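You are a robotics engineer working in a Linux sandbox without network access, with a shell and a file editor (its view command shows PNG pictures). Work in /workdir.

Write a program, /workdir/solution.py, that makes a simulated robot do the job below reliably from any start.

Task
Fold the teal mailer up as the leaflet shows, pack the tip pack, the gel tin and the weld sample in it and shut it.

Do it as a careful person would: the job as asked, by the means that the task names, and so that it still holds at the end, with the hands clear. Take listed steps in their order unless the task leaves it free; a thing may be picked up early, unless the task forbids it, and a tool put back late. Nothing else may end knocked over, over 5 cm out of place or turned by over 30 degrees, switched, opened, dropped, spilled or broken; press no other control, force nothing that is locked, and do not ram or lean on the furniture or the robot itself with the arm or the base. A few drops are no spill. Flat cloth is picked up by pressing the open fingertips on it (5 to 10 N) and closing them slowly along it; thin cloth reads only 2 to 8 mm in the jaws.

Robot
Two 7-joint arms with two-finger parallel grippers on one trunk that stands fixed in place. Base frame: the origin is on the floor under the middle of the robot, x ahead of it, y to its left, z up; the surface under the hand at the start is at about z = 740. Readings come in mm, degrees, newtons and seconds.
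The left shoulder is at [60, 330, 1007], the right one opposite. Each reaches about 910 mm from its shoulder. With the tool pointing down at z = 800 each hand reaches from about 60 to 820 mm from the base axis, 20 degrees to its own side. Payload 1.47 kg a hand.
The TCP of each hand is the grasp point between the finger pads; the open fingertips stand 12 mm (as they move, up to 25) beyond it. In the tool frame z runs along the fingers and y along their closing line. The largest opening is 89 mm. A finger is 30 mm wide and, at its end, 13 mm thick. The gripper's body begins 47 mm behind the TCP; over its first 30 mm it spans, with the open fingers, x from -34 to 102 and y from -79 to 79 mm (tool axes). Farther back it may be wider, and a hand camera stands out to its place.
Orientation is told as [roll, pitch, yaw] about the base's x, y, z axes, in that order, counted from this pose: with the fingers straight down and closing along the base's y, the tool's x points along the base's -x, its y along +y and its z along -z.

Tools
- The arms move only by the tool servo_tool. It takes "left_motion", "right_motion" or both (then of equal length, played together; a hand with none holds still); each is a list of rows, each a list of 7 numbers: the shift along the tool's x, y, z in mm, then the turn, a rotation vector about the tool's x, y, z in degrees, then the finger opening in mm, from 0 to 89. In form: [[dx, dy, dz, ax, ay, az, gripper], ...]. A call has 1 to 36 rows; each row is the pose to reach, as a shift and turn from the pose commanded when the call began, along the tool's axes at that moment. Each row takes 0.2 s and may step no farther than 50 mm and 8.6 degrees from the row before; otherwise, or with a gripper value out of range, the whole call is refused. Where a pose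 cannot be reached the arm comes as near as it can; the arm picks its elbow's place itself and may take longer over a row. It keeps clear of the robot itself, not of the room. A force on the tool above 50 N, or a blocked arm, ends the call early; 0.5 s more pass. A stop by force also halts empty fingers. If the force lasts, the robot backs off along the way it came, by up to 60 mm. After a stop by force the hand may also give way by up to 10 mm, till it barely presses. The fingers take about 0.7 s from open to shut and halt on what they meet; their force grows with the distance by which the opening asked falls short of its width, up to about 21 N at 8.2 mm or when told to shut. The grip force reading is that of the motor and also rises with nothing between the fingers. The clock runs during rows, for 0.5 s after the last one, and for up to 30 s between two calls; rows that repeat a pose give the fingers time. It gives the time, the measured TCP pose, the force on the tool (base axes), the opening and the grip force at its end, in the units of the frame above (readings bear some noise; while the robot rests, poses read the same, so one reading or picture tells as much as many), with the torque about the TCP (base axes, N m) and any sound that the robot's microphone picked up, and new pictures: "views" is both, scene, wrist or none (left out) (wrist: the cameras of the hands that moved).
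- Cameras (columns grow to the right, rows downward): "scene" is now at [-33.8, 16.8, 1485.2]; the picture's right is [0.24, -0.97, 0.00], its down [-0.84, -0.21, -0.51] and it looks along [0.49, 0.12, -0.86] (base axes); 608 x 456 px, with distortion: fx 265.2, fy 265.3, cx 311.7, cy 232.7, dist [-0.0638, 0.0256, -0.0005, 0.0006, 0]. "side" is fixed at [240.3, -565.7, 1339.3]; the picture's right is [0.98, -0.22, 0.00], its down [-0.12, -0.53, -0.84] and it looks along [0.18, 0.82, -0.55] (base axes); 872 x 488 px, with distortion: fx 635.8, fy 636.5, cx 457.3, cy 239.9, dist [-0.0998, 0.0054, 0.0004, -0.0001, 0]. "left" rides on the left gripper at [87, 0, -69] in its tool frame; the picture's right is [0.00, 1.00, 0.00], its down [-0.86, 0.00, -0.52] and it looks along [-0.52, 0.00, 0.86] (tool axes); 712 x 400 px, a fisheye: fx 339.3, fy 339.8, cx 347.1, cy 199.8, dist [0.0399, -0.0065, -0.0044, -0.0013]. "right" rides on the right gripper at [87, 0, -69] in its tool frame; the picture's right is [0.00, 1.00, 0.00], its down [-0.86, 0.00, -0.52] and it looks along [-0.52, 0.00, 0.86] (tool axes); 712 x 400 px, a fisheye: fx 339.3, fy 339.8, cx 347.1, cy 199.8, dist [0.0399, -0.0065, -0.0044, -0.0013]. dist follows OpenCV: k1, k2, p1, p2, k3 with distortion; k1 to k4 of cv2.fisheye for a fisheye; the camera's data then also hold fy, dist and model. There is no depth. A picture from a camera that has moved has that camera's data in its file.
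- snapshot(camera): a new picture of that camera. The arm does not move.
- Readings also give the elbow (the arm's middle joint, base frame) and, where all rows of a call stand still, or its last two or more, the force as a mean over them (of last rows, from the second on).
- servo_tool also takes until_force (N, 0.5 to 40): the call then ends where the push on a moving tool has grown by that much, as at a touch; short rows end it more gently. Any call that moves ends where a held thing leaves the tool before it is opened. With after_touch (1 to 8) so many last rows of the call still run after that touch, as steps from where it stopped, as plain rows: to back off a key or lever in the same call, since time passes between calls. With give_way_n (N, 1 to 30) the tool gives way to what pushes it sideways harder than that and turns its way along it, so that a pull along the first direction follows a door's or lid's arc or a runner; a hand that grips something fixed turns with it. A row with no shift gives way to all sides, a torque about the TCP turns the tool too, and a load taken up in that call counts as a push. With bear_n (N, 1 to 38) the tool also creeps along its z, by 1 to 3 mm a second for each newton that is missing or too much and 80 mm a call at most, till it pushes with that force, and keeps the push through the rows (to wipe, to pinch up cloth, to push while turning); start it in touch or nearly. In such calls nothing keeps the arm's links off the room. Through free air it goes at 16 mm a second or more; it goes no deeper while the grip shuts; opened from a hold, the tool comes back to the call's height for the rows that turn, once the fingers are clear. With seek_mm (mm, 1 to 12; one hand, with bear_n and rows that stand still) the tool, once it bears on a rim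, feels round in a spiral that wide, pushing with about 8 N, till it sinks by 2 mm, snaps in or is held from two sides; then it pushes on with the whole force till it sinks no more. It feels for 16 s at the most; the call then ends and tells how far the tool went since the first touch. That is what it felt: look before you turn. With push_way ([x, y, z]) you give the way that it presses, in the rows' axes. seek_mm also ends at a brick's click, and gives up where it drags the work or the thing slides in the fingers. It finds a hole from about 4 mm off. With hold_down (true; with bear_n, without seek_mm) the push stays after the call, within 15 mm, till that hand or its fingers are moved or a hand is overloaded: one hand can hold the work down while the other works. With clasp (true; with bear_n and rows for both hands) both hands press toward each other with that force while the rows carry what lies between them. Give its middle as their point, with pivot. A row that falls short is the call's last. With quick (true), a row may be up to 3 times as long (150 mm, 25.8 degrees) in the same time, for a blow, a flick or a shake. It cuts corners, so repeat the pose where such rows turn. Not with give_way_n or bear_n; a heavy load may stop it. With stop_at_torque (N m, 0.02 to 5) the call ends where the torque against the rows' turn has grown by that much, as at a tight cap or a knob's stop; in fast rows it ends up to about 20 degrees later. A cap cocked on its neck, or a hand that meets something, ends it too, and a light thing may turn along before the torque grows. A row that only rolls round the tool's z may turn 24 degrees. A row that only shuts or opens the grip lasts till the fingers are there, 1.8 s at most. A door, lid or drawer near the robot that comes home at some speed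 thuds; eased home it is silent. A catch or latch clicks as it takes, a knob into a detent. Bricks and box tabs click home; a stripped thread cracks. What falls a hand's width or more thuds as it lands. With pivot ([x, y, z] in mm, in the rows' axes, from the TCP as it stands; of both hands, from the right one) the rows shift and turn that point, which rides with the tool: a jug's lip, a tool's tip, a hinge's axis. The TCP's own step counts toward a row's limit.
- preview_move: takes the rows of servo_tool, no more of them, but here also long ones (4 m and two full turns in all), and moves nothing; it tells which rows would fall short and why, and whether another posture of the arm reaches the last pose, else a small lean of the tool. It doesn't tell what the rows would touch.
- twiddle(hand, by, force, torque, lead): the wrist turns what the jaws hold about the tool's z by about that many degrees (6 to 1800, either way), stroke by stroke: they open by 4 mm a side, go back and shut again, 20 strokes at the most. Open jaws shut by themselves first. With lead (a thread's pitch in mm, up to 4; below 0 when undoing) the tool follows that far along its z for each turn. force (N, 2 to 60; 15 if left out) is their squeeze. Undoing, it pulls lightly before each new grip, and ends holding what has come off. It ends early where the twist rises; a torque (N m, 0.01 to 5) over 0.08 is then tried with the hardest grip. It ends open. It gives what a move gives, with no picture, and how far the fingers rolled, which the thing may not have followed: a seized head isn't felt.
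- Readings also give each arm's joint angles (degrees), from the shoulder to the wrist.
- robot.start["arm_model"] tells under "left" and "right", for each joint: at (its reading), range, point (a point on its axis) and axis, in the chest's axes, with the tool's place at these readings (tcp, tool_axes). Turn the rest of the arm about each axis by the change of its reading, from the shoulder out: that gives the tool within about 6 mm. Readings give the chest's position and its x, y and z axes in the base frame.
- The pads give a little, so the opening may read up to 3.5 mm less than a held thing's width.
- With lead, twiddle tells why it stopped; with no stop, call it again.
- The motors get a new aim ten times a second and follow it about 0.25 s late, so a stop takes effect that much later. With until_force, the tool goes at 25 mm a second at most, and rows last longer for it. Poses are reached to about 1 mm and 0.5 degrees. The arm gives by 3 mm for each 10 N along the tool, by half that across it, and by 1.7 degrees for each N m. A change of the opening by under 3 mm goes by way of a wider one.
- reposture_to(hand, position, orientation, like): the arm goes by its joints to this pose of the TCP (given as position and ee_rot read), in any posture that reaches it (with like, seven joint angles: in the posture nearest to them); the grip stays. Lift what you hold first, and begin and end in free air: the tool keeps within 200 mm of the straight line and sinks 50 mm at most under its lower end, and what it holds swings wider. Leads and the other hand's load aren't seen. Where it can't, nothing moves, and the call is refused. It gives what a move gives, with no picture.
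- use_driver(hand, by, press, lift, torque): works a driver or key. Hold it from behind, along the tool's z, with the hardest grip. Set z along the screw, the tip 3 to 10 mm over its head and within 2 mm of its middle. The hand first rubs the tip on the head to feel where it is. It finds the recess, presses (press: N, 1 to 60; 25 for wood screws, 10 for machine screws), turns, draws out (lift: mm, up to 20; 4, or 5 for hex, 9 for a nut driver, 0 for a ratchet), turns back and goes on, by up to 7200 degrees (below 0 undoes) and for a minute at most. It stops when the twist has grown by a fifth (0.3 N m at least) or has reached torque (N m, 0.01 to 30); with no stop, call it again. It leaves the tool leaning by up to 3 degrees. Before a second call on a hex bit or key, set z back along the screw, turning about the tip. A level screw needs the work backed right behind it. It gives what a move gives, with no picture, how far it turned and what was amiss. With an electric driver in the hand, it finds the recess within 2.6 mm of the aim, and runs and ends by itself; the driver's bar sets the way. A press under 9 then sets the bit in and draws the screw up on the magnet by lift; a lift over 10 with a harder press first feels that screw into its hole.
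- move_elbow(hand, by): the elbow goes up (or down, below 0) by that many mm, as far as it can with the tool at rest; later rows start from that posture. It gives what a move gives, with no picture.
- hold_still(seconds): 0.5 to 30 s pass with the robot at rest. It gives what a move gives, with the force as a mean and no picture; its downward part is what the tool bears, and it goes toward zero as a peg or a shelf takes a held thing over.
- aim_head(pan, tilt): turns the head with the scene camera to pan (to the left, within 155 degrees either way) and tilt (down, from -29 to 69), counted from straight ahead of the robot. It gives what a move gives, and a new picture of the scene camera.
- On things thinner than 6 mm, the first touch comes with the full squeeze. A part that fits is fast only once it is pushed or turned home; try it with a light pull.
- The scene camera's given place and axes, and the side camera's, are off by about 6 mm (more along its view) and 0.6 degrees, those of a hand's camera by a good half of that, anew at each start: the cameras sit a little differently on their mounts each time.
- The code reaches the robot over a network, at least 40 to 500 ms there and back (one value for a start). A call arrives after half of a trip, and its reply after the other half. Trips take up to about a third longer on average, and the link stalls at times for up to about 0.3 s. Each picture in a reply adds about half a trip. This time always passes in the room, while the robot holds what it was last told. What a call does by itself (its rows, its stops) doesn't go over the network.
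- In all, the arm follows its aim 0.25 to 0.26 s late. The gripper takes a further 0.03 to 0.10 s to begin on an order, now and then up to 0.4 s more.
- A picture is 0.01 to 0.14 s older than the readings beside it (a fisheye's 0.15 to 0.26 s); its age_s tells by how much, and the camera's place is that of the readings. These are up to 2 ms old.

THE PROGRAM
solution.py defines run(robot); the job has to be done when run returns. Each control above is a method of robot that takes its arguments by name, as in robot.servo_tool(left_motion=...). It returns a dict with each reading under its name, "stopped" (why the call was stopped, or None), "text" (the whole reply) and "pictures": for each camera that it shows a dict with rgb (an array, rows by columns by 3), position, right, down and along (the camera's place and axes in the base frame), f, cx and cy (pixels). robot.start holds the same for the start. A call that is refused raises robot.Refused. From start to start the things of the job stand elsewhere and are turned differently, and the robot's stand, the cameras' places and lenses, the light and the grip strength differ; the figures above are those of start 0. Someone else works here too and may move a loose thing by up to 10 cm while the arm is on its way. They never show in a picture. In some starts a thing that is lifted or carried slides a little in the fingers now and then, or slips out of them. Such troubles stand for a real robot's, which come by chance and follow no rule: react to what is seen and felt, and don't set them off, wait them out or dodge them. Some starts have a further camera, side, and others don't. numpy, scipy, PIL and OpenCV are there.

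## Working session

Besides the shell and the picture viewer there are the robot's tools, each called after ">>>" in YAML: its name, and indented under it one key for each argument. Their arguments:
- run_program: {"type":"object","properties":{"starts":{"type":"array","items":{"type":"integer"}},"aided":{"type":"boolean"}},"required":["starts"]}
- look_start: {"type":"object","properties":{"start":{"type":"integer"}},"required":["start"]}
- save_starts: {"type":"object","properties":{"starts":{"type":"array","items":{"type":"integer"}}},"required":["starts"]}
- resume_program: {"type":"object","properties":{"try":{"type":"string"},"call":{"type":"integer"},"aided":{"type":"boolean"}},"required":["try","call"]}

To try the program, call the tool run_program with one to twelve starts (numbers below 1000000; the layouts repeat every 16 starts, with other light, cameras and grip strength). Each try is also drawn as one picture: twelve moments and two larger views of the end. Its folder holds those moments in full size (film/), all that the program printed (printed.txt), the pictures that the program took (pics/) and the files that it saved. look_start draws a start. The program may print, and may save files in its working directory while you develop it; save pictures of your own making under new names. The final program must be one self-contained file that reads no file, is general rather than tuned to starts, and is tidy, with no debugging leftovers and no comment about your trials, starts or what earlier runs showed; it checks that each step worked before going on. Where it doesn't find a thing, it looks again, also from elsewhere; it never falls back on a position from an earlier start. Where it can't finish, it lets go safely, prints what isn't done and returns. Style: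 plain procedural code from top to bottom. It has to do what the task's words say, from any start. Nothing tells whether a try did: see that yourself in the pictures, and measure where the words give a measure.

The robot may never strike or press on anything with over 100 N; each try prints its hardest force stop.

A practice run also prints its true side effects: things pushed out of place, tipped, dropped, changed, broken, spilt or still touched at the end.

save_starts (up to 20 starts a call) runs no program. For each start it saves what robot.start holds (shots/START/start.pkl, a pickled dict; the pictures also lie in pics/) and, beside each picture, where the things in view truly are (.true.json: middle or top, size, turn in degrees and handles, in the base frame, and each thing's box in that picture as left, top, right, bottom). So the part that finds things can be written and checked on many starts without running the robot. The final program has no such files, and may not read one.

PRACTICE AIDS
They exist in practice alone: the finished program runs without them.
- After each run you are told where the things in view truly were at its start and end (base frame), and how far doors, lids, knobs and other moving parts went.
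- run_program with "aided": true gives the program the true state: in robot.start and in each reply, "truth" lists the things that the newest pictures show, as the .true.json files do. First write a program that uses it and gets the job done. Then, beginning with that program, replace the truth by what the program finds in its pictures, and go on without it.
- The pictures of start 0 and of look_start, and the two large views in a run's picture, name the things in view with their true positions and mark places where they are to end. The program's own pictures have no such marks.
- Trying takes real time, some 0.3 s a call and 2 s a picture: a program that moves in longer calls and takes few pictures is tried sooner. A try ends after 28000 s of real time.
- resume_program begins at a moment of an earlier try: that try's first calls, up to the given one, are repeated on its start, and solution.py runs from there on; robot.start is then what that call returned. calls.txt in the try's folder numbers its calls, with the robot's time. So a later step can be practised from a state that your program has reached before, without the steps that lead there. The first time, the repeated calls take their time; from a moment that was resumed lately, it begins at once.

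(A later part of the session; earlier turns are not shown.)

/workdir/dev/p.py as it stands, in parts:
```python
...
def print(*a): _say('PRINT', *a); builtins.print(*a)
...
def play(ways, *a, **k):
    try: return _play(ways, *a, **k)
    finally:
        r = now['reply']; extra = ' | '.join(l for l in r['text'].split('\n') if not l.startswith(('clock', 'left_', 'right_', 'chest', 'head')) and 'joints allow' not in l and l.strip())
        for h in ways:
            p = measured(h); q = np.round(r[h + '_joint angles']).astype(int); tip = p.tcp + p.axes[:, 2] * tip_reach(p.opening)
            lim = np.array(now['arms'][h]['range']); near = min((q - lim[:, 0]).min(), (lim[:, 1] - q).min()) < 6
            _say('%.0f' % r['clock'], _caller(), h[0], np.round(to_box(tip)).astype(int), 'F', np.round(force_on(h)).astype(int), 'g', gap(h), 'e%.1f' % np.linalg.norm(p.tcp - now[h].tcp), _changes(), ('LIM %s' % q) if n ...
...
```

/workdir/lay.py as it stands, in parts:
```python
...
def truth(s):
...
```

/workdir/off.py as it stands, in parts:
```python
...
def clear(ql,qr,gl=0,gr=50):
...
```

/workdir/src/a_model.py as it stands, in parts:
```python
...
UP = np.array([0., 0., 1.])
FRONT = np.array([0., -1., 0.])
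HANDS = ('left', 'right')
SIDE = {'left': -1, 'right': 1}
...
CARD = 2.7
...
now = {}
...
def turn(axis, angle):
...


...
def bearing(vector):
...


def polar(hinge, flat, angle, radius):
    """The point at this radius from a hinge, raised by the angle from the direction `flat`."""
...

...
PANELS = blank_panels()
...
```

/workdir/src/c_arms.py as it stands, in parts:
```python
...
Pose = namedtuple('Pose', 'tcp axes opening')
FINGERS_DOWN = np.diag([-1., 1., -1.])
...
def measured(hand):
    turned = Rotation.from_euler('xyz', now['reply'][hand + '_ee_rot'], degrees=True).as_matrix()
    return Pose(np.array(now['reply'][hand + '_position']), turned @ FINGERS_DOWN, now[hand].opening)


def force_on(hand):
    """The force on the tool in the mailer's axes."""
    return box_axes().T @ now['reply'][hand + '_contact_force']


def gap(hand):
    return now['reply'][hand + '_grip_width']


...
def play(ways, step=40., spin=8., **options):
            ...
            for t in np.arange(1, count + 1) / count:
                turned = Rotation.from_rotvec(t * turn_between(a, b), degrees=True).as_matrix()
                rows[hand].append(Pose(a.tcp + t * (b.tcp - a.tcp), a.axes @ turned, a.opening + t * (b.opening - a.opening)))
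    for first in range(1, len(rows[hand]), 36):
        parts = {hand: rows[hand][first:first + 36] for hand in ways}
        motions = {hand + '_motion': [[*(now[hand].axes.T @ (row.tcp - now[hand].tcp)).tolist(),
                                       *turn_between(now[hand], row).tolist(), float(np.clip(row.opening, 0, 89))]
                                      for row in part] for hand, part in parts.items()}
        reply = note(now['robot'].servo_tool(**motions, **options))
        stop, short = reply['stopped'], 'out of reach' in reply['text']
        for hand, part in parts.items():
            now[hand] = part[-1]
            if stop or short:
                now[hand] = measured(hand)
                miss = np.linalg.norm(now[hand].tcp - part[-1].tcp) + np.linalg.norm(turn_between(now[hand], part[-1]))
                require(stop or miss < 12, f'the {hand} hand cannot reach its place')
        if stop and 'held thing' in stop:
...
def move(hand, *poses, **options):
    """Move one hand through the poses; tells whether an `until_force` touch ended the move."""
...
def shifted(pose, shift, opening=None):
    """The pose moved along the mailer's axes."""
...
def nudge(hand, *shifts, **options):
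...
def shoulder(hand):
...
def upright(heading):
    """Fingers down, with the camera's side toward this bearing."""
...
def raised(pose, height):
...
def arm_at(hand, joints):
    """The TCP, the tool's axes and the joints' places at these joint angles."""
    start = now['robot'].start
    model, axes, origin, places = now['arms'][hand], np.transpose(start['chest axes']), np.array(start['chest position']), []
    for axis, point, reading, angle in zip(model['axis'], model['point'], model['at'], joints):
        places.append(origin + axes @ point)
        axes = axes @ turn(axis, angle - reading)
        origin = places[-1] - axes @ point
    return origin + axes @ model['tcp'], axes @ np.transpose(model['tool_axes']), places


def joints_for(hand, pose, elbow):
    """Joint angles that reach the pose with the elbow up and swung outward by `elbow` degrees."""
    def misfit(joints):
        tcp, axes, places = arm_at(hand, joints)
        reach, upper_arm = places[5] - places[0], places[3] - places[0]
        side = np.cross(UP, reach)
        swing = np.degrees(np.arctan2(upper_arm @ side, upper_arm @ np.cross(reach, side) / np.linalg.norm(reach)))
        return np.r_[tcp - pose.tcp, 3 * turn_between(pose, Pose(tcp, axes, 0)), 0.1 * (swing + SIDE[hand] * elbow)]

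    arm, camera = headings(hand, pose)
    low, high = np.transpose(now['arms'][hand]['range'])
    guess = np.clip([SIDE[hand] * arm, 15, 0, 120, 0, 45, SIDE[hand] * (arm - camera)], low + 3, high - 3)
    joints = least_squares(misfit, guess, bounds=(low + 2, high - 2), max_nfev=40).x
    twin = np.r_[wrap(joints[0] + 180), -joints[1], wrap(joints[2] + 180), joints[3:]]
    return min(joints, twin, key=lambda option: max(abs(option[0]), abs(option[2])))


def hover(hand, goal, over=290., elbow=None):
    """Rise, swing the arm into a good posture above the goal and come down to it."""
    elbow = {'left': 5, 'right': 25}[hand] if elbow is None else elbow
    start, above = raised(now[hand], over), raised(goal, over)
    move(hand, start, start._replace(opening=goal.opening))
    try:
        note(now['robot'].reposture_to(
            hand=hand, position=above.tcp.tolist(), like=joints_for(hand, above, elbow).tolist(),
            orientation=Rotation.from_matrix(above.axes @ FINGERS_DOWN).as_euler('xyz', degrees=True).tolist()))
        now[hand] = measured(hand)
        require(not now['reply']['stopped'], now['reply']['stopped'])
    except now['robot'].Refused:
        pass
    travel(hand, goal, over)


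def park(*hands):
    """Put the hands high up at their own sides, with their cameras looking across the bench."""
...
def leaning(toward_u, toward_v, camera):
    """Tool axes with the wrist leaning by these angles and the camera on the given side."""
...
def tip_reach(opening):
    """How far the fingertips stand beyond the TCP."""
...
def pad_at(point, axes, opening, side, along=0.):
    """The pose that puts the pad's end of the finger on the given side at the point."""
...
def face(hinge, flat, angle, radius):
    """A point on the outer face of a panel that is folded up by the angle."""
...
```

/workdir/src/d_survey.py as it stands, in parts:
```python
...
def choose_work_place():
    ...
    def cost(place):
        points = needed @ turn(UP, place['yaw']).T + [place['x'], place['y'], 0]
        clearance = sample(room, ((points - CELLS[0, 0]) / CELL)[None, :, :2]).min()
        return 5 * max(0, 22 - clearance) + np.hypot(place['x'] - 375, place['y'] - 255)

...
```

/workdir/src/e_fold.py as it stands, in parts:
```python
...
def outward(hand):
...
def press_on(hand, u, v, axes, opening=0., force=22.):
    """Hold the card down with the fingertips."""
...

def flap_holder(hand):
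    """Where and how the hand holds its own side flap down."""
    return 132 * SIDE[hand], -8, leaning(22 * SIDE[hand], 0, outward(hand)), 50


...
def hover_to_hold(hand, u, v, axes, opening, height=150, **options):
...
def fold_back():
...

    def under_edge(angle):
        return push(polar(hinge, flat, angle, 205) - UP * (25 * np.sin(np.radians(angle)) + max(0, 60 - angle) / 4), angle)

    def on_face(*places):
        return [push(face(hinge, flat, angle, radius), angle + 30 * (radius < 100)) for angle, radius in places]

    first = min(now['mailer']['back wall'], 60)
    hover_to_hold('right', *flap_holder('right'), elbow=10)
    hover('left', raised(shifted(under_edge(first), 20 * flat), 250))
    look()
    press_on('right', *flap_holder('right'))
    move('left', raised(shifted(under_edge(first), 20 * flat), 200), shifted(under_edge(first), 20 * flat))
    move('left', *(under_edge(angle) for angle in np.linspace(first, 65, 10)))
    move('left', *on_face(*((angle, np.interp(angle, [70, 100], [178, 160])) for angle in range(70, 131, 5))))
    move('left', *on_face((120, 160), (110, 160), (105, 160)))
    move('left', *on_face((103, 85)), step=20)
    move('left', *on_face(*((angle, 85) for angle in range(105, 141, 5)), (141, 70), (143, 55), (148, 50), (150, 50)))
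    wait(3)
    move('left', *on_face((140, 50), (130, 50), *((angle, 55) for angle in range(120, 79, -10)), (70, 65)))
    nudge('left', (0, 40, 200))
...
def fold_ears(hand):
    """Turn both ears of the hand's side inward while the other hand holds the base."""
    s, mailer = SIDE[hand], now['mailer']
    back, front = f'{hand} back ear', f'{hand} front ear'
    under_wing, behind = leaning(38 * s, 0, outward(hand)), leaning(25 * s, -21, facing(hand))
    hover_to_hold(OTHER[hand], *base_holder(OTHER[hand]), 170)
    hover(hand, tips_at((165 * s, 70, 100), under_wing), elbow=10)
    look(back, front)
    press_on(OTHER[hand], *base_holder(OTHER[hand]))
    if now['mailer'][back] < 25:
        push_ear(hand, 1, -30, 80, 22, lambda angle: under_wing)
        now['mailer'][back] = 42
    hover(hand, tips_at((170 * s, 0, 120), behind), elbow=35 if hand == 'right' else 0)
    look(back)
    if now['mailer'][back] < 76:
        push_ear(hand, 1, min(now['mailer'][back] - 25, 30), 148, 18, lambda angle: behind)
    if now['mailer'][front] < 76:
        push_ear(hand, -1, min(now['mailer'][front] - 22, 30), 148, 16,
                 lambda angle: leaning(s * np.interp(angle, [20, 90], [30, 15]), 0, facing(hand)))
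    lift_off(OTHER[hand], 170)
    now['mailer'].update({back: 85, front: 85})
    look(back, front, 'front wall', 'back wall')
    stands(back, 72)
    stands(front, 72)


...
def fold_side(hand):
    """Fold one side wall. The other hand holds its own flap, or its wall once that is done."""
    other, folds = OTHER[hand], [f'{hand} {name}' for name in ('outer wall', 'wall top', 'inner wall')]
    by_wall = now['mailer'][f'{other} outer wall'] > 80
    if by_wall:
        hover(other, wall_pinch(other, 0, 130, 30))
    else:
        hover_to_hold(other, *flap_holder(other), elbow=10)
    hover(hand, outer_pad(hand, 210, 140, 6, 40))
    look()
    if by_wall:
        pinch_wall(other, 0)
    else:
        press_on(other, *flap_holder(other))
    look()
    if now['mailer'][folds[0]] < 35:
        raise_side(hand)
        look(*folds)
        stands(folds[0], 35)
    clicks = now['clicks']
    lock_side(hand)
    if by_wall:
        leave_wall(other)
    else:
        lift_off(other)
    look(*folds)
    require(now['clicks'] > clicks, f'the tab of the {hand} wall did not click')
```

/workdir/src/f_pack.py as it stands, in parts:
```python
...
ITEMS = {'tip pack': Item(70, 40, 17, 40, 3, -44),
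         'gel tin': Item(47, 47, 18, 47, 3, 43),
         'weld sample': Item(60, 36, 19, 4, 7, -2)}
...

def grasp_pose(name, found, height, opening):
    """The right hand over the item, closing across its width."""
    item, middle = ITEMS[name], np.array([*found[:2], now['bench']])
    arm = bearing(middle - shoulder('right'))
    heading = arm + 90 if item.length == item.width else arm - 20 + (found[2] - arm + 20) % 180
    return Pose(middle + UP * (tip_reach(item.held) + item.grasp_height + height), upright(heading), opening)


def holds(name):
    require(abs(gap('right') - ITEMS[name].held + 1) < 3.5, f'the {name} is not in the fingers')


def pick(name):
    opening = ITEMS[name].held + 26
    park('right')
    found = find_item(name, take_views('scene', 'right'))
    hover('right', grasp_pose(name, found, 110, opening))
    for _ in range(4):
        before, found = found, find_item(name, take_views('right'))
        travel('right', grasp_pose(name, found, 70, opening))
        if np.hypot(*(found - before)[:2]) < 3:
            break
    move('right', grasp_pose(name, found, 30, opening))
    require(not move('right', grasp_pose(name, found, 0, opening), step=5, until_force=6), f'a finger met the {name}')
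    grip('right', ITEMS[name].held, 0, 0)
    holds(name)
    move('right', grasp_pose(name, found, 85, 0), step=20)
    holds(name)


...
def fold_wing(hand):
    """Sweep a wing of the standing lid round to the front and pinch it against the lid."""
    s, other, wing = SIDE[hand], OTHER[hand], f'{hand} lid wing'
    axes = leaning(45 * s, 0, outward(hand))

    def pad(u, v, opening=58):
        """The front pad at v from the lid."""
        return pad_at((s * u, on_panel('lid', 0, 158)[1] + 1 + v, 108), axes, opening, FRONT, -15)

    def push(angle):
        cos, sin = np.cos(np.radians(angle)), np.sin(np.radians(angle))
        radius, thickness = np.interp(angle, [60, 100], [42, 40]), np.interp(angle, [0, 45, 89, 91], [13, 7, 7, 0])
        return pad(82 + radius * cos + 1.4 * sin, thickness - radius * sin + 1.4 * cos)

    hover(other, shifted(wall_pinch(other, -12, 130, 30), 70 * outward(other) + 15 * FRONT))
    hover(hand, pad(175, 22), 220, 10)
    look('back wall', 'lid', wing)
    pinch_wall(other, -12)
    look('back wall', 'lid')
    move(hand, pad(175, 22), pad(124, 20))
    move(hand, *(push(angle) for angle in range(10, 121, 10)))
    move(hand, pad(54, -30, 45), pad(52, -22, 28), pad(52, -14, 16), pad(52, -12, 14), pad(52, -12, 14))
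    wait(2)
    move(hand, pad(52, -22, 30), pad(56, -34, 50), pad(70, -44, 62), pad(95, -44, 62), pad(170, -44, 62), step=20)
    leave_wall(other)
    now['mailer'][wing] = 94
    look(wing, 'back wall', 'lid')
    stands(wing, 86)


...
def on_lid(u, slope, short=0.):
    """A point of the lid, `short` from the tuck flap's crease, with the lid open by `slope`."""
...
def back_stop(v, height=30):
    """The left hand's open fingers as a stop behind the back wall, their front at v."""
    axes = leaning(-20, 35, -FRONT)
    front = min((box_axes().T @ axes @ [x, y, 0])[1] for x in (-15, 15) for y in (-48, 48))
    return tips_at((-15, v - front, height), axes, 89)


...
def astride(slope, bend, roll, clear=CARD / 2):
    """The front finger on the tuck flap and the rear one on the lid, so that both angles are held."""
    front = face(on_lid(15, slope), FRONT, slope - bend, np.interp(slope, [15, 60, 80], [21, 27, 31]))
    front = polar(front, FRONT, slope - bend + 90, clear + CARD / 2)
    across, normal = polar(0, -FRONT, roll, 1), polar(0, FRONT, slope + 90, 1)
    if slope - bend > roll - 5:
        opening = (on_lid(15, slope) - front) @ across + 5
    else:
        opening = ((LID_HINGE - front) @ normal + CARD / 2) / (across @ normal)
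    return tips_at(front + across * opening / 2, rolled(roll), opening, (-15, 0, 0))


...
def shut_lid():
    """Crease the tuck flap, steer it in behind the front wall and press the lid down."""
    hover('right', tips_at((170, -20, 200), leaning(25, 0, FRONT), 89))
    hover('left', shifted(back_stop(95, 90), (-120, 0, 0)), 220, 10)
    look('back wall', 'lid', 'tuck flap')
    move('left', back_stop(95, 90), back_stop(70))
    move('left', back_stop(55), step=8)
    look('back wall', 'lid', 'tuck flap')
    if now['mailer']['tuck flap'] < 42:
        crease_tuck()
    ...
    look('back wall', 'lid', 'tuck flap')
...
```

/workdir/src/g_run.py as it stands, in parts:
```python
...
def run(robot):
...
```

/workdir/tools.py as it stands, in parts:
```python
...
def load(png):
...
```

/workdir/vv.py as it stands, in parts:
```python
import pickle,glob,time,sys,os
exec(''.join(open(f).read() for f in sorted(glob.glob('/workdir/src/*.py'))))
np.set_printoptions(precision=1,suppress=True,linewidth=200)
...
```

```bash
cd /workdir && python3 - <<'EOF'
s=open('src/f_pack.py').read()
s=s.replace('''    front = face(on_lid(15, slope), FRONT, slope - bend, np.interp(slope, [15, 60, 80], [21, 27, 31]))
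    front = polar(front, FRONT, slope - bend + 90, clear + CARD / 2)
''','''    front = polar(on_lid(15, slope), FRONT, slope - bend, np.interp(slope, [15, 60, 80], [21, 27, 31]))
    front = polar(front, FRONT, slope - bend + 90, clear)
''')
open('src/f_pack.py','w').write(s)
EOF
cat > fake.py <<'EOF'
import pickle,glob,sys,lay,collections
exec(''.join(open(f).read() for f in sorted(glob.glob('/workdir/src/*.py'))))
np.set_printoptions(precision=0,suppress=True,linewidth=200)
def jac(h,q):
    st=now['robot'].start; m=now['arms'][h]; R=np.eye(3); o=np.array(st['chest position']); A=[];P=[]
    for a,p,r,x in zip(m['axis'],m['point'],m['at'],q):
        P.append(o+R@p); A.append(R@a); R=R@turn(a,x-r); o=P[-1]-R@p
    t=o+R@m['tcp']; A=np.array(A); return t,R@np.transpose(m['tool_axes']),np.vstack([np.cross(A,t-np.array(P)).T*np.pi/180,A.T]),np.array(P)
def spheres(h,q,g):
    p,R,_,P=jac(h,q); out=[]
    def seg(a,b,r,n=6): out.extend((*(a+(b-a)*t),r) for t in np.linspace(0,1,n))
    seg(P[0]-[0,0,250],P[0],65); seg(P[0],P[2],62); seg(P[2],P[3],62,2); seg(P[3],P[4],58,8); seg(P[4],P[6],50,3); seg(P[6]-R[:,2]*110,P[6],45,4)
    T=lambda *a:p+R@np.array(a,float)
    seg(T(0,-30,-75),T(0,30,-75),36,3); seg(T(0,-15,-115),T(0,15,-115),38,2); seg(T(-42,0,-85),T(-42,0,-105),20,2); seg(T(30,0,-110),T(87,0,-72),14,4); seg(T(87,0,-72),T(87,0,-72),20,1)
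    for s in (-1,1): seg(T(0,s*(g/2+30),-40),T(0,s*(g/2+5),8),15,4)
    return np.array(out)
def who():
    f=sys._getframe(2); n=[]
    while f.f_code.co_name!='achieve' and f.f_code.co_name!='<module>':
        if f.f_code.co_name not in('move','play','nudge','grip','travel','servo_tool','reposture_to','both'): n.append('%s:%d'%(f.f_code.co_name,f.f_lineno))
        f=f.f_back
    return '<'.join(n[-2:])
class Robot:
    class Refused(Exception): pass
    def __init__(s,k):
        s.start=pickle.load(open(f'shots/{k}/start.pkl','rb')); s.r=dict(s.start); s.q={h:np.array(s.start[h+'_joint angles']) for h in HANDS}; s.g=dict(left=89,right=89); s.t=0; s.cmd={}; s.bad={}
    def solve(s,h,p,R):
        q=s.q[h]; lo,hi=np.transpose(now['arms'][h]['range'])
        for i in range(6):
            t,A,J,P=jac(h,q); e=np.r_[p-t,Rotation.from_matrix(R@A.T).as_rotvec(degrees=True)]
            if np.linalg.norm(e)<.3: break
            Wt=np.array([1,1,1,3,3,3.]); J=J*Wt[:,None]; w=np.clip(np.minimum(q-lo,hi-q)/12,.02,1)
            q=np.clip(q+np.clip(w*(J.T@np.linalg.solve((J*w)@J.T+.01*np.eye(6),e*Wt)),-20,20),lo,hi)
        s.q[h]=q; m=min((q-lo).min(),(hi-q).min())
        if np.linalg.norm(e)>3 : s.flag('REACH',h,-np.linalg.norm(e),q)
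        elif m<5: s.flag('lim',h,m,q)
    def flag(s,k,h,v,x):
        key=(who(),k,h)
        if key not in s.bad or v<s.bad[key][0]: s.bad[key]=(round(v),x)
    def reply(s,stopped=None):
        for h in HANDS:
            p,R=s.cmd.get(h) or jac(h,s.q[h])[:2]
            s.r.update({h+'_position':p,h+'_ee_rot':Rotation.from_matrix(R@FINGERS_DOWN).as_euler('xyz',degrees=True),h+'_grip_width':s.g[h],h+'_contact_force':np.array([0,0,0.]),h+'_joint angles':s.q[h]})
        return dict(s.r,stopped=stopped,text='',clock=s.t)
    def servo_tool(s,**k):
        base={h:s.cmd.get(h) or jac(h,s.q[h])[:2] for h in HANDS}; hs=[h for h in HANDS if h+'_motion' in k]; n=len(k[hs[0]+'_motion']); assert n<=36
        for i in range(n):
            for h in hs:
                r=k[h+'_motion'][i]; assert np.isfinite(r).all(); p,R=base[h]; s.cmd[h]=(p+R@r[:3],R@Rotation.from_rotvec(r[3:6],degrees=True).as_matrix()); s.g[h]=r[6]; s.solve(h,*s.cmd[h])
            if i%3==0 or i==n-1:
                a,b=(spheres(h,s.q[h],s.g[h]) for h in HANDS); D=np.linalg.norm(a[:,None,:3]-b[None,:,:3],axis=2)-a[:,None,3]-b[None,:,3]
                if D.min()<12: s.flag('ARMS','',D.min(),tuple(int(x) for x in np.unravel_index(D.argmin(),D.shape)))
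                if 'torch' in now:
                    m=(a[:,2]-a[:,3]<860)&(abs(a[:,0]-400)<110+a[:,3])&(np.arange(len(a))>6); 
                    if m.any() and (a[m,1]+a[m,3]).max()-now['mailer']['y']>285: s.flag('far left','',now['mailer']['y']-(a[m,1]+a[m,3]).max(),'')
        s.t+=n*.2+.7; return s.reply()
    def reposture_to(s,hand,position,orientation,like):
        s.q[hand]=np.array(like); s.cmd[hand]=(np.array(position),Rotation.from_euler('xyz',orientation,degrees=True).as_matrix()@FINGERS_DOWN); s.solve(hand,*s.cmd[hand]); s.t+=3; return s.reply()
    def hold_still(s,seconds): s.t+=seconds; return s.reply()
def require(a,b): pass
def look(*a): pass
def bear(*a): pass
def take_views(*a): return []
def survey(): now['mailer']=dict.fromkeys(PANELS,0.)|dict(x=X,y=Y,yaw=bearing([X,Y,0]-shoulder('left'))-92); now['torch']=1; park(*HANDS)
def place_blank(): pass
def find_item(n,v): t=lay.truth(K)[n]; return np.array([*t['centre'][:2],t['yaw']])
_c=catch_edge
def catch_edge(hand,edge,away,axes,opening,force): move(hand,pad_at(edge+8*away+50*UP,axes,opening,away),pad_at(edge+8*away,axes,opening,away),pad_at(edge,axes,opening,away)); return edge
for a in sys.argv[1:]:
    K,X,Y=map(int,a.split(',')); r=Robot(K); now.clear(); run(r); print(a,'t',round(r.t))
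    for k,v in r.bad.items(): print('  ',*k,*v)
EOF
time python3 fake.py 0,375,255 4,370,195 7,435,255 8,350,290
```

```text
The mailer is folded, packed and shut.
0,375,255 t 663
   raise_front:713 ARMS  0 (31, 47)
   raise_front:715 ARMS  9 (31, 47)
   fold_front:739 ARMS  6 (5, 25)
   push_ear:794<fold_ears:817 lim right 0 [  34.   31.   45.  131.   75.  -19. -175.]
   raise_side:872<fold_side:928 far left  -296 
   raise_side:874<fold_side:928 far left  -290 
   lock_side:896<fold_side:932 lim left 0 [-18.  -8.  20. 159. -10.  26. 175.]
   lock_side:898<fold_side:932 lim left 0 [-27.  -8.  30. 159.  -9.  26. 175.]
   lock_side:899<fold_side:932 lim left 4 [-15.  -7.  15. 159.  -7.  27. 171.]
   pick:967<pack:993 lim right 1 [ 174.   29. -124.  122.   16.   71. -121.]
   fold_wing:1033 far left  -304 
   leave_wall:674<fold_wing:1034 far left  -304 
   leave_wall:675<fold_wing:1034 far left  -304 
   hover:432<shut_lid:1097 far left  -304 
   hover:441<shut_lid:1097 far left  -304 
   hover:432<shut_lid:1098 far left  -304 
   hover:441<shut_lid:1105 ARMS  -42 (18, 40)
   shut_lid:1108 ARMS  -50 (19, 40)
   shut_lid:1109 ARMS  -34 (19, 40)
   let_go:1132<run:1166 ARMS  10 (13, 40)
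   let_go:1133<run:1166 ARMS  -20 (13, 40)
The mailer is folded, packed and shut.
4,370,195 t 666
   raise_front:713 ARMS  0 (31, 47)
   raise_front:715 ARMS  9 (31, 47)
   hover_to_hold:651<fold_back:765 lim right 2 [ 63. -17.  -4. 132.   2.  44. 173.]
   lift_off:656<fold_back:778 lim right 1 [ 74.  -9. -16. 143.   0.  23. 174.]
   hover:432<fold_ears:806 lim right 0 [ 73. -13. -15. 140.  -2.  30. 175.]
   push_ear:794<fold_ears:810 lim right 0 [ 175.  -32. -124.  152.   20.  -30.  132.]
   push_ear:796<fold_ears:810 lim right 0 [ 175.  -49. -110.  145.   49.  -42.  103.]
   push_ear:797<fold_ears:810 lim right 2 [ 173.  -43. -112.  151.   41.  -40.  114.]
   push_ear:794<fold_ears:815 lim right 0 [ 175.  -32. -117.  137. -100.   40.  -13.]
   push_ear:796<fold_ears:815 lim right 0 [ 175.  -56. -107.  127. -105.   61.  -21.]
   push_ear:794<fold_ears:817 lim right 0 [ 175.  -39. -114.  139. -110.   27.   -4.]
   push_ear:796<fold_ears:817 lim right 0 [ 175.  -54. -111.  121.  -77.   45.  -46.]
   push_ear:797<fold_ears:817 lim right 4 [ 171.  -40. -114.  133.  -72.   33.  -44.]
   hover_to_hold:651<square_walls:829 lim right 2 [ 63. -17.  -4. 132.   2.  44. 173.]
   lift_off:656<square_walls:844 lim right 1 [ 74.  -9. -16. 143.   0.  23. 174.]
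   hover_to_hold:651<fold_side:919 lim right 0 [ 73. -13. -15. 140.  -2.  30. 175.]
   lock_side:896<fold_side:932 lim left 0 [-16.  -5.  28. 157. -10.  27. 175.]
   lock_side:898<fold_side:932 lim left 0 [-30.  -6.  43. 157.  -8.  26. 175.]
   lock_side:899<fold_side:932 lim left 4 [-18.  -5.  29. 156.  -6.  27. 171.]
   lift_off:656<fold_side:936 lim right 1 [ 74.  -9. -16. 143.   0.  23. 174.]
   hover:432<fold_side:920 lim right 0 [ 73. -13. -15. 140.  -2.  30. 175.]
   raise_side:872<fold_side:928 REACH right -5 [ 175.   -8. -128.  156.  -46.   -0.  -63.]
   raise_side:872<fold_side:928 lim right 0 [ 175.  -13. -131.  152.  -71.    2.  -43.]
   raise_side:874<fold_side:928 lim right 0 [ 175.  -14. -130.  151.  -71.    3.  -42.]
   raise_side:875<fold_side:928 lim right 2 [ 173.  -14. -122.  147.  -44.    9.  -63.]
   raise_side:882<fold_side:928 lim right 0 [ 175.  -24. -113.  125.  -33.   42.  -72.]
   raise_side:884<fold_side:928 lim right 0 [ 175.  -33. -110.  120.  -41.   50.  -67.]
   lock_side:893<fold_side:932 lim right 0 [ 175.  -12. -120.  142.  -30.   13.  -74.]
   lock_side:895<fold_side:932 lim right 0 [ 175.  -14. -120.  141.  -34.   14.  -71.]
   lock_side:896<fold_side:932 lim right 0 [ 175.  -34. -118.  129.  -65.   27.  -50.]
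   lock_side:896<fold_side:932 REACH right -53 [175. -82. -91. 101. -78.  93. -52.]
   lock_side:898<fold_side:932 REACH right -57 [175. -82. -91. 101. -78.  94. -53.]
   lock_side:899<fold_side:932 REACH right -28 [175. -81. -90. 105. -79.  91. -51.]
   lock_side:899<fold_side:932 lim right 1 [174. -82. -90. 110. -82.  87. -50.]
   lock_side:903<fold_side:932 lim right 1 [174. -82. -91. 111. -83.  86. -50.]
   lock_side:904<fold_side:932 lim right 1 [174. -82. -91. 111. -83.  86. -50.]
   lock_side:905<fold_side:932 lim right 1 [174. -79. -86. 109. -78.  90. -50.]
   lock_side:908<fold_side:932 lim right 5 [170. -81. -82. 115. -83.  89. -48.]
   pick:967<pack:993 lim right 0 [ 175.   43. -116.  142.   33.   62. -119.]
   solve:36<pack:994 lim right 4 [ 171.   25. -113.  147.   32.   48. -121.]
   solve:36<pack:997 lim right 4 [ 171.   25. -113.  147.   32.   48. -121.]
   solve:36<pack:1005 lim right 0 [ 175.   20. -112.  140.   11.   47. -100.]
   crease_tuck:1069<shut_lid:1104 REACH right -212 [ 175.  -71. -109.  130.   34.  -95. -124.]
   crease_tuck:1071<shut_lid:1104 REACH right -205 [ 175.  -68. -106.  131.   39.  -95. -121.]
   hover:432<shut_lid:1105 REACH right -153 [ 175.  -40.  -92.  138.   71.  -88. -108.]
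   hover:441<shut_lid:1105 ARMS  -40 (18, 40)
   shut_lid:1108 ARMS  -50 (19, 40)
   shut_lid:1109 ARMS  -36 (19, 40)
   shut_lid:1117 ARMS  7 (17, 40)
   let_go:1132<run:1166 ARMS  -4 (13, 40)
   let_go:1133<run:1166 ARMS  -18 (13, 40)
   let_go:1133<run:1166 REACH left -9 [  1.  49.  13.  36.  -1. 131. -19.]
The mailer is folded, packed and shut.
7,435,255 t 665
   raise_front:713 ARMS  0 (31, 47)
   raise_front:715 ARMS  9 (31, 47)
   press_on:634<fold_back:768 lim right 5 [  2.  27.  49. 125. -26.  19. 170.]
   press_on:635<fold_back:768 lim right 2 [ 14.  33.  35. 124. -30.  11. 173.]
   press_on:636<fold_back:768 lim right 1 [ 15.  33.  34. 124. -30.  10. 174.]
   lift_off:656<fold_back:778 lim right 1 [ 16.  34.  33. 124. -31.   9. 174.]
   press_on:634<square_walls:832 lim right 5 [  2.  27.  49. 125. -26.  19. 170.]
   press_on:635<square_walls:832 lim right 2 [ 14.  33.  35. 124. -30.  11. 173.]
   press_on:636<square_walls:832 lim right 1 [ 15.  33.  34. 124. -30.  10. 174.]
   lift_off:656<square_walls:844 lim right 1 [ 16.  34.  33. 124. -31.   9. 174.]
   press_on:634<fold_side:925 lim right 5 [  2.  27.  49. 125. -26.  19. 170.]
   press_on:635<fold_side:925 lim right 2 [ 14.  33.  35. 124. -30.  11. 173.]
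   press_on:636<fold_side:925 lim right 1 [ 15.  33.  34. 124. -30.  10. 174.]
   raise_side:872<fold_side:928 far left  -298 
   raise_side:874<fold_side:928 far left  -292 
   lock_side:896<fold_side:932 lim left 0 [ 46.   4. -44. 148.  -9.  28. 175.]
   lock_side:898<fold_side:932 lim left 0 [ 62.   5. -59. 148.  -7.  28. 175.]
   lock_side:899<fold_side:932 lim left 4 [ 48.   4. -48. 147.  -4.  29. 171.]
   lift_off:656<fold_side:936 lim right 1 [ 16.  34.  33. 124. -31.   9. 174.]
   hover:432<fold_side:917 lim left 3 [ 44. -23. -43. 122. -10.  76. 172.]
   solve:36<pack:997 lim right 0 [ 175.  -45. -109.  106.  -48.   69.  -83.]
   solve:35<pack:997 REACH right -261 [175. -83. -81.  73. -85. 106. -70.]
   solve:35<pack:1000 REACH right -269 [175. -83. -81.  76. -85. 106. -67.]
   solve:35<pack:1001 REACH right -270 [175. -83. -81.  77. -85. 106. -67.]
   solve:35<pack:1002 REACH right -295 [175. -83. -81.  71. -85. 106. -70.]
   solve:35<pack:1003 REACH right -223 [175. -83. -81.  67. -85. 106. -63.]
   solve:35<pack:1005 REACH right -190 [175. -86. -81.  82. -89. 107. -62.]
   hover:441<shut_lid:1105 ARMS  -34 (19, 40)
   shut_lid:1108 ARMS  -49 (19, 40)
   shut_lid:1109 ARMS  -45 (19, 40)
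   shut_lid:1117 ARMS  -12 (17, 40)
   shut_lid:1118 ARMS  -2 (17, 40)
   let_go:1132<run:1166 REACH left -52 [-15.  49.  13.  38.   0. 117. -18.]
   let_go:1133<run:1166 REACH left -127 [-20.  49.  22.  38.   2. 117.  -9.]
The mailer is folded, packed and shut.
8,350,290 t 668
   raise_front:713 ARMS  0 (31, 47)
   raise_front:715 ARMS  9 (31, 47)
   hover:441<fold_front:730 ARMS  0 (5, 24)
   hover_to_hold:651<fold_front:731 ARMS  0 (5, 24)
   press_on:634<fold_front:733 ARMS  0 (5, 24)
   press_on:635<fold_front:733 ARMS  0 (5, 24)
   press_on:636<fold_front:733 ARMS  0 (5, 24)
   fold_front:739 ARMS  -22 (5, 25)
   fold_front:740 ARMS  5 (5, 25)
   press_on:634<fold_back:768 lim right 0 [ 13.  22.  46. 128. -23.  16. 175.]
   press_on:635<fold_back:768 lim right 0 [ 15.  23.  44. 129. -23.  16. 175.]
   press_on:636<fold_back:768 lim right 0 [ 30.  29.  27. 128. -24.   6. 175.]
   lift_off:656<fold_back:778 lim right 0 [ 31.  30.  26. 128. -24.   5. 175.]
   hover:441<fold_ears:806 far left  -297 
   press_on:634<fold_ears:808 far left  -297 
   press_on:635<fold_ears:808 far left  -297 
   press_on:636<fold_ears:808 far left  -297 
   push_ear:793<fold_ears:810 far left  -297 
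   press_on:634<square_walls:832 lim right 0 [ 13.  22.  46. 128. -23.  16. 175.]
   press_on:635<square_walls:832 lim right 0 [ 15.  23.  44. 129. -23.  16. 175.]
   press_on:636<square_walls:832 lim right 0 [ 30.  29.  27. 128. -24.   6. 175.]
   lift_off:656<square_walls:844 lim right 0 [ 31.  30.  26. 128. -24.   5. 175.]
   press_on:634<fold_side:925 lim right 0 [ 13.  22.  46. 128. -23.  16. 175.]
   press_on:635<fold_side:925 lim right 0 [ 15.  23.  44. 129. -23.  16. 175.]
   press_on:636<fold_side:925 lim right 0 [ 30.  29.  27. 128. -24.   6. 175.]
   raise_side:872<fold_side:928 far left  -301 
   raise_side:874<fold_side:928 far left  -294 
   lock_side:896<fold_side:932 lim left 2 [-17. -13.  13. 165.  -9.  26. 173.]
   lock_side:898<fold_side:932 lim left 0 [-19. -13.  16. 165. -10.  26. 175.]
   lock_side:899<fold_side:932 lim left 4 [-10. -12.   2. 164. -10.  27. 171.]
   lift_off:656<fold_side:936 lim right 0 [ 31.  30.  26. 128. -24.   5. 175.]
   pick:969<pack:993 REACH right -24 [ 37.  76.   0.   6.  -0. 116.  -4.]
   pick:972<pack:993 lim right 2 [37. 86.  0. -1. -0. 95. -4.]
   pick:975<pack:993 lim right 0 [37. 91.  0. -3. -0. 93. -4.]
   pick:976<pack:993 REACH right -6 [37. 94.  0. -3. -0. 90. -4.]
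   pick:977<pack:993 REACH right -6 [37. 94.  0. -3. -0. 90. -4.]
   pick:979<pack:993 REACH right -4 [37. 92.  0. -3. -0. 92. -4.]
   pick:979<pack:993 lim right 0 [37. 90.  0. -3. -0. 93. -4.]
   solve:36<pack:994 lim right 4 [37. 83.  0.  1. -0. 95. -4.]
   solve:35<pack:994 REACH right -247 [ 49. 113.   0.  -3.  -0. 155. -79.]
   solve:35<pack:997 REACH right -272 [  67.  104.    4.   -3.   -6.  128. -108.]
   solve:35<pack:1000 REACH right -185 [  68.  105.    5.   -3.   -6.   94. -104.]
   solve:35<pack:1001 REACH right -185 [  68.  105.    5.   -3.   -6.   94. -104.]
   solve:35<pack:1002 REACH right -202 [  68.  102.    5.   -3.   -6.  104. -105.]
   solve:35<pack:1003 REACH right -137 [  69.   94.    3.   -3.   -9.  106. -103.]
   solve:35<pack:1005 REACH right -278 [  69.  112.   -1.   -3.  -18.  155. -115.]
   pick:967<pack:993 REACH right -229 [  68.  107.   11.   -3.  -39.  163. -126.]
   pinch_wall:666<fold_wing:1027 lim left 5 [-12. -24.   1. 176.  16.  17. 144.]
   pinch_wall:667<fold_wing:1027 lim left 5 [-12. -24.   1. 176.  17.  17. 144.]
   pinch_wall:668<fold_wing:1027 lim left 5 [-12. -24.   1. 176.  17.  17. 144.]
   leave_wall:674<fold_wing:1034 lim left 5 [-12. -24.   1. 176.  17.  17. 144.]
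   hover:441<fold_wing:1025 far left  -309 
   pinch_wall:665<fold_wing:1027 far left  -309 
   pinch_wall:666<fold_wing:1027 far left  -309 
   pinch_wall:667<fold_wing:1027 far left  -309 
   pinch_wall:668<fold_wing:1027 far left  -309 
   fold_wing:1029 far left  -309 
   fold_wing:1033 far left  -315 
   leave_wall:674<fold_wing:1034 far left  -315 
   leave_wall:675<fold_wing:1034 far left  -315 
   hover:432<shut_lid:1097 far left  -315 
   hover:441<shut_lid:1097 far left  -315 
   hover:432<shut_lid:1098 far left  -315 
   hover:441<shut_lid:1105 ARMS  -44 (18, 40)
   shut_lid:1108 ARMS  -50 (19, 40)
   shut_lid:1109 ARMS  -29 (19, 40)
real	1m6.206s
user	1m4.854s
sys	0m0.275s
```

```bash
cd /workdir && cat > ed.py <<'EOF'
import glob
def sub(*pairs):
    for a,b in zip(pairs[::2],pairs[1::2]):
        hits=[f for f in sorted(glob.glob('/workdir/src/*.py')) if a in open(f).read()]
        assert len(hits)==1,(a,hits); s=open(hits[0]).read(); assert s.count(a)==1,(a,s.count(a)); open(hits[0],'w').write(s.replace(a,b))
def func(name,new):
    import re
    for f in sorted(glob.glob('/workdir/src/*.py')):
        s=open(f).read(); m=re.search(r'^def %s\(.*?(?=^\S|\Z)'%name,s,re.S|re.M)
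        if m:
            e=re.compile(r'^\S',re.M).search(s,s.index('\n',m.start())+1); e=e.start() if e else len(s)
            open(f,'w').write(s[:m.start()]+(new.strip('\n')+'\n\n\n' if new.strip() else '')+s[e:]); return
    raise KeyError(name)
EOF
python3 - <<'EOF'
from ed import *
sub('''    return min(joints, twin, key=lambda option: max(abs(option[0]), abs(option[2])))''',
'''    if hand == 'right':
        return joints if joints[1] > 0 else twin
    return min(joints, twin, key=lambda option: max(abs(option[0]), abs(option[2])))''',
'''    """Joint angles that reach the pose with the elbow up and swung outward by `elbow` degrees."""''',
'''    """Joint angles that reach the pose with the elbow up and swung outward by `elbow` degrees.

    The shoulder can take each posture in two ways; the right arm gets the one that lets it stretch out.
    """''',
"""return 132 * SIDE[hand], -8, leaning(22 * SIDE[hand], 0, outward(hand)), 50""",
"""return u * SIDE[hand], -5, leaning(18 * SIDE[hand], 9, (SIDE[hand], 0.5, 0)), 50""",
"def flap_holder(hand):","def flap_holder(hand, u=132):",
"""    hover_to_hold('right', *flap_holder('right'), elbow=10)
    hover('left', raised(""","""    hover_to_hold('right', *flap_holder('right', 183))
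    hover('left', raised(""",
"""    press_on('right', *flap_holder('right'))
    move('left', raised(""","""    press_on('right', *flap_holder('right', 183))
    move('left', raised(""",
"hover_to_hold('right', *flap_holder('right'), elbow=10)","hover_to_hold('right', *flap_holder('right'))",
"hover_to_hold(other, *flap_holder(other), elbow=10)","hover_to_hold(other, *flap_holder(other))",
"under_wing), elbow=10)","under_wing))",
"hover(hand, pad(175, 22), 220, 10)","hover(hand, shifted(pad(152, 24), 40 * UP), 220)",
"move(hand, pad(175, 22), pad(124, 20))","move(hand, pad(152, 22), pad(124, 20))",
"pad(95, -44, 62), pad(170, -44, 62), step=20)","pad(95, -44, 62), shifted(pad(150, -44, 62), 40 * UP), step=20)",
"shifted(back_stop(95, 90), (-120, 0, 0)), 220, 10)","shifted(back_stop(110, 110), (-60, 0, 0)), 260, 45)",
"axes = leaning(-20, 35, -FRONT)","axes = leaning(-28, 35, -FRONT)",
"""        return 5 * max(0, 22 - clearance) + np.hypot(place['x'] - 375, place['y'] - 255)""",
"""        cramped = 325 - np.hypot(*([place['x'], place['y']] - shoulder('left')[:2]))
        return 5 * max(0, 22 - clearance) + 3 * max(0, cramped) + np.hypot(place['x'] - 380, place['y'] - 245)""",
"""    hover('right', grasp_pose(name, found, 110, opening))
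""","""    hover('right', grasp_pose(name, found, 110, opening), 180)
""")
func('grasp_pose','''
def grasp_pose(name, found, height, opening):
    """The right hand over the item, closing across its width. It leans back if the item lies far out."""
    item, middle = ITEMS[name], np.array([*found[:2], now['bench']])
    reach = middle - shoulder('right')
    arm, lean = bearing(reach), np.clip((np.hypot(*reach[:2]) - 665) / 4.3, 0, 15)
    heading = arm + 90 if item.length == item.width else arm - 20 + (found[2] - arm + 20) % 180
    axes = turn(np.cross(reach, UP), lean) @ upright(heading)
    tips = middle + UP * (item.grasp_height + height + abs(axes[2, 0]) * 13 + abs(axes[2, 1]) * opening / 2)
    return Pose(tips - tip_reach(item.held) * axes[:, 2], axes, opening)
''')
sub("""    move('right', grasp_pose(name, found, 85, 0), step=20)
""","""    nudge('right', 85 * UP, step=20)
""")
s=open('fake.py').read()
s=s.replace("key=(who(),k,h)","w=who(); key=(w.split('<')[-1].split(':')[0],k,h); x=(w,x)").replace("print('  ',*k,*v)","print('  ',*k[1:],v[0],*v[1])").replace("elif m<5","elif m<3").replace("y']>285","y']>296").replace("D.min()<12","D.min()<8")
open('fake.py','w').write(s)
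EOF
(python3 fake.py 0,380,245 4,355,190 > tmp/f1 & python3 fake.py 7,435,245 8,380,270 > tmp/f2; wait); cat tmp/f1 tmp/f2 | grep -v "The mailer"
```

```text
0,380,245 t 660
   ARMS  0 raise_front:719 (31, 47)
   lim left 0 lock_side:902<fold_side:938 [-21.  -6.  25. 158.  -9.  27. 175.]
   REACH left -14 let_go:1142<run:1175 [-18.  58.  44.  28. -16. 138. -12.]
   ARMS  -23 let_go:1142<run:1175 (13, 40)
4,355,190 t 664
   ARMS  0 raise_front:719 (31, 47)
   ARMS  8 fold_front:745 (5, 25)
   lim right 0 hover:437<fold_ears:818 [-114.   22.  175.  165.   19.   -1.  159.]
   REACH right -16 push_ear:799<fold_ears:821 [-53. -17. 104. 149. -66.  -1. -28.]
   lim left 0 lock_side:902<fold_side:938 [ -8.  -7.  22. 159.  -9.  26. 175.]
   lim right 1 hover:437<fold_wing:1033 [-121.   36.  174.  158.   15.   13.  157.]
   REACH right -13 leave_wall:681<fold_wing:1043 [ -1. -16.  71. 135.   5.  52. -86.]
   REACH left -5 let_go:1142<run:1175 [ -4.  62.  47.  19. -21. 142. -13.]
   ARMS  -20 let_go:1142<run:1175 (13, 40)
7,435,245 t 663
   ARMS  0 raise_front:719 (31, 47)
   far left  -297 raise_side:878<fold_side:934 
   lim left 0 lock_side:902<fold_side:938 [ 47.   4. -44. 147.  -8.  28. 175.]
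   ARMS  -23 shut_lid:1117 (19, 40)
   REACH left -138 let_go:1142<run:1175 [-27.  53.  34.  38.   4. 117.  -4.]
8,380,270 t 666
   ARMS  0 raise_front:719 (31, 47)
   ARMS  7 fold_front:745 (5, 25)
   lim right 0 push_ear:799<fold_ears:823 [-103.  -10.  175.  138.   59.    4. -153.]
   REACH right -8 push_ear:800<fold_ears:823 [-106.  -22.  175.  129.   84.    5. -175.]
   far left  -299 raise_side:878<fold_side:934 
   lim left 0 lock_side:902<fold_side:938 [-21.  -7.  21. 159.  -9.  26. 175.]
   REACH left -4 let_go:1142<run:1175 [-18.  61.  42.  18. -17. 142. -15.]
   ARMS  -21 let_go:1142<run:1175 (13, 40)
```

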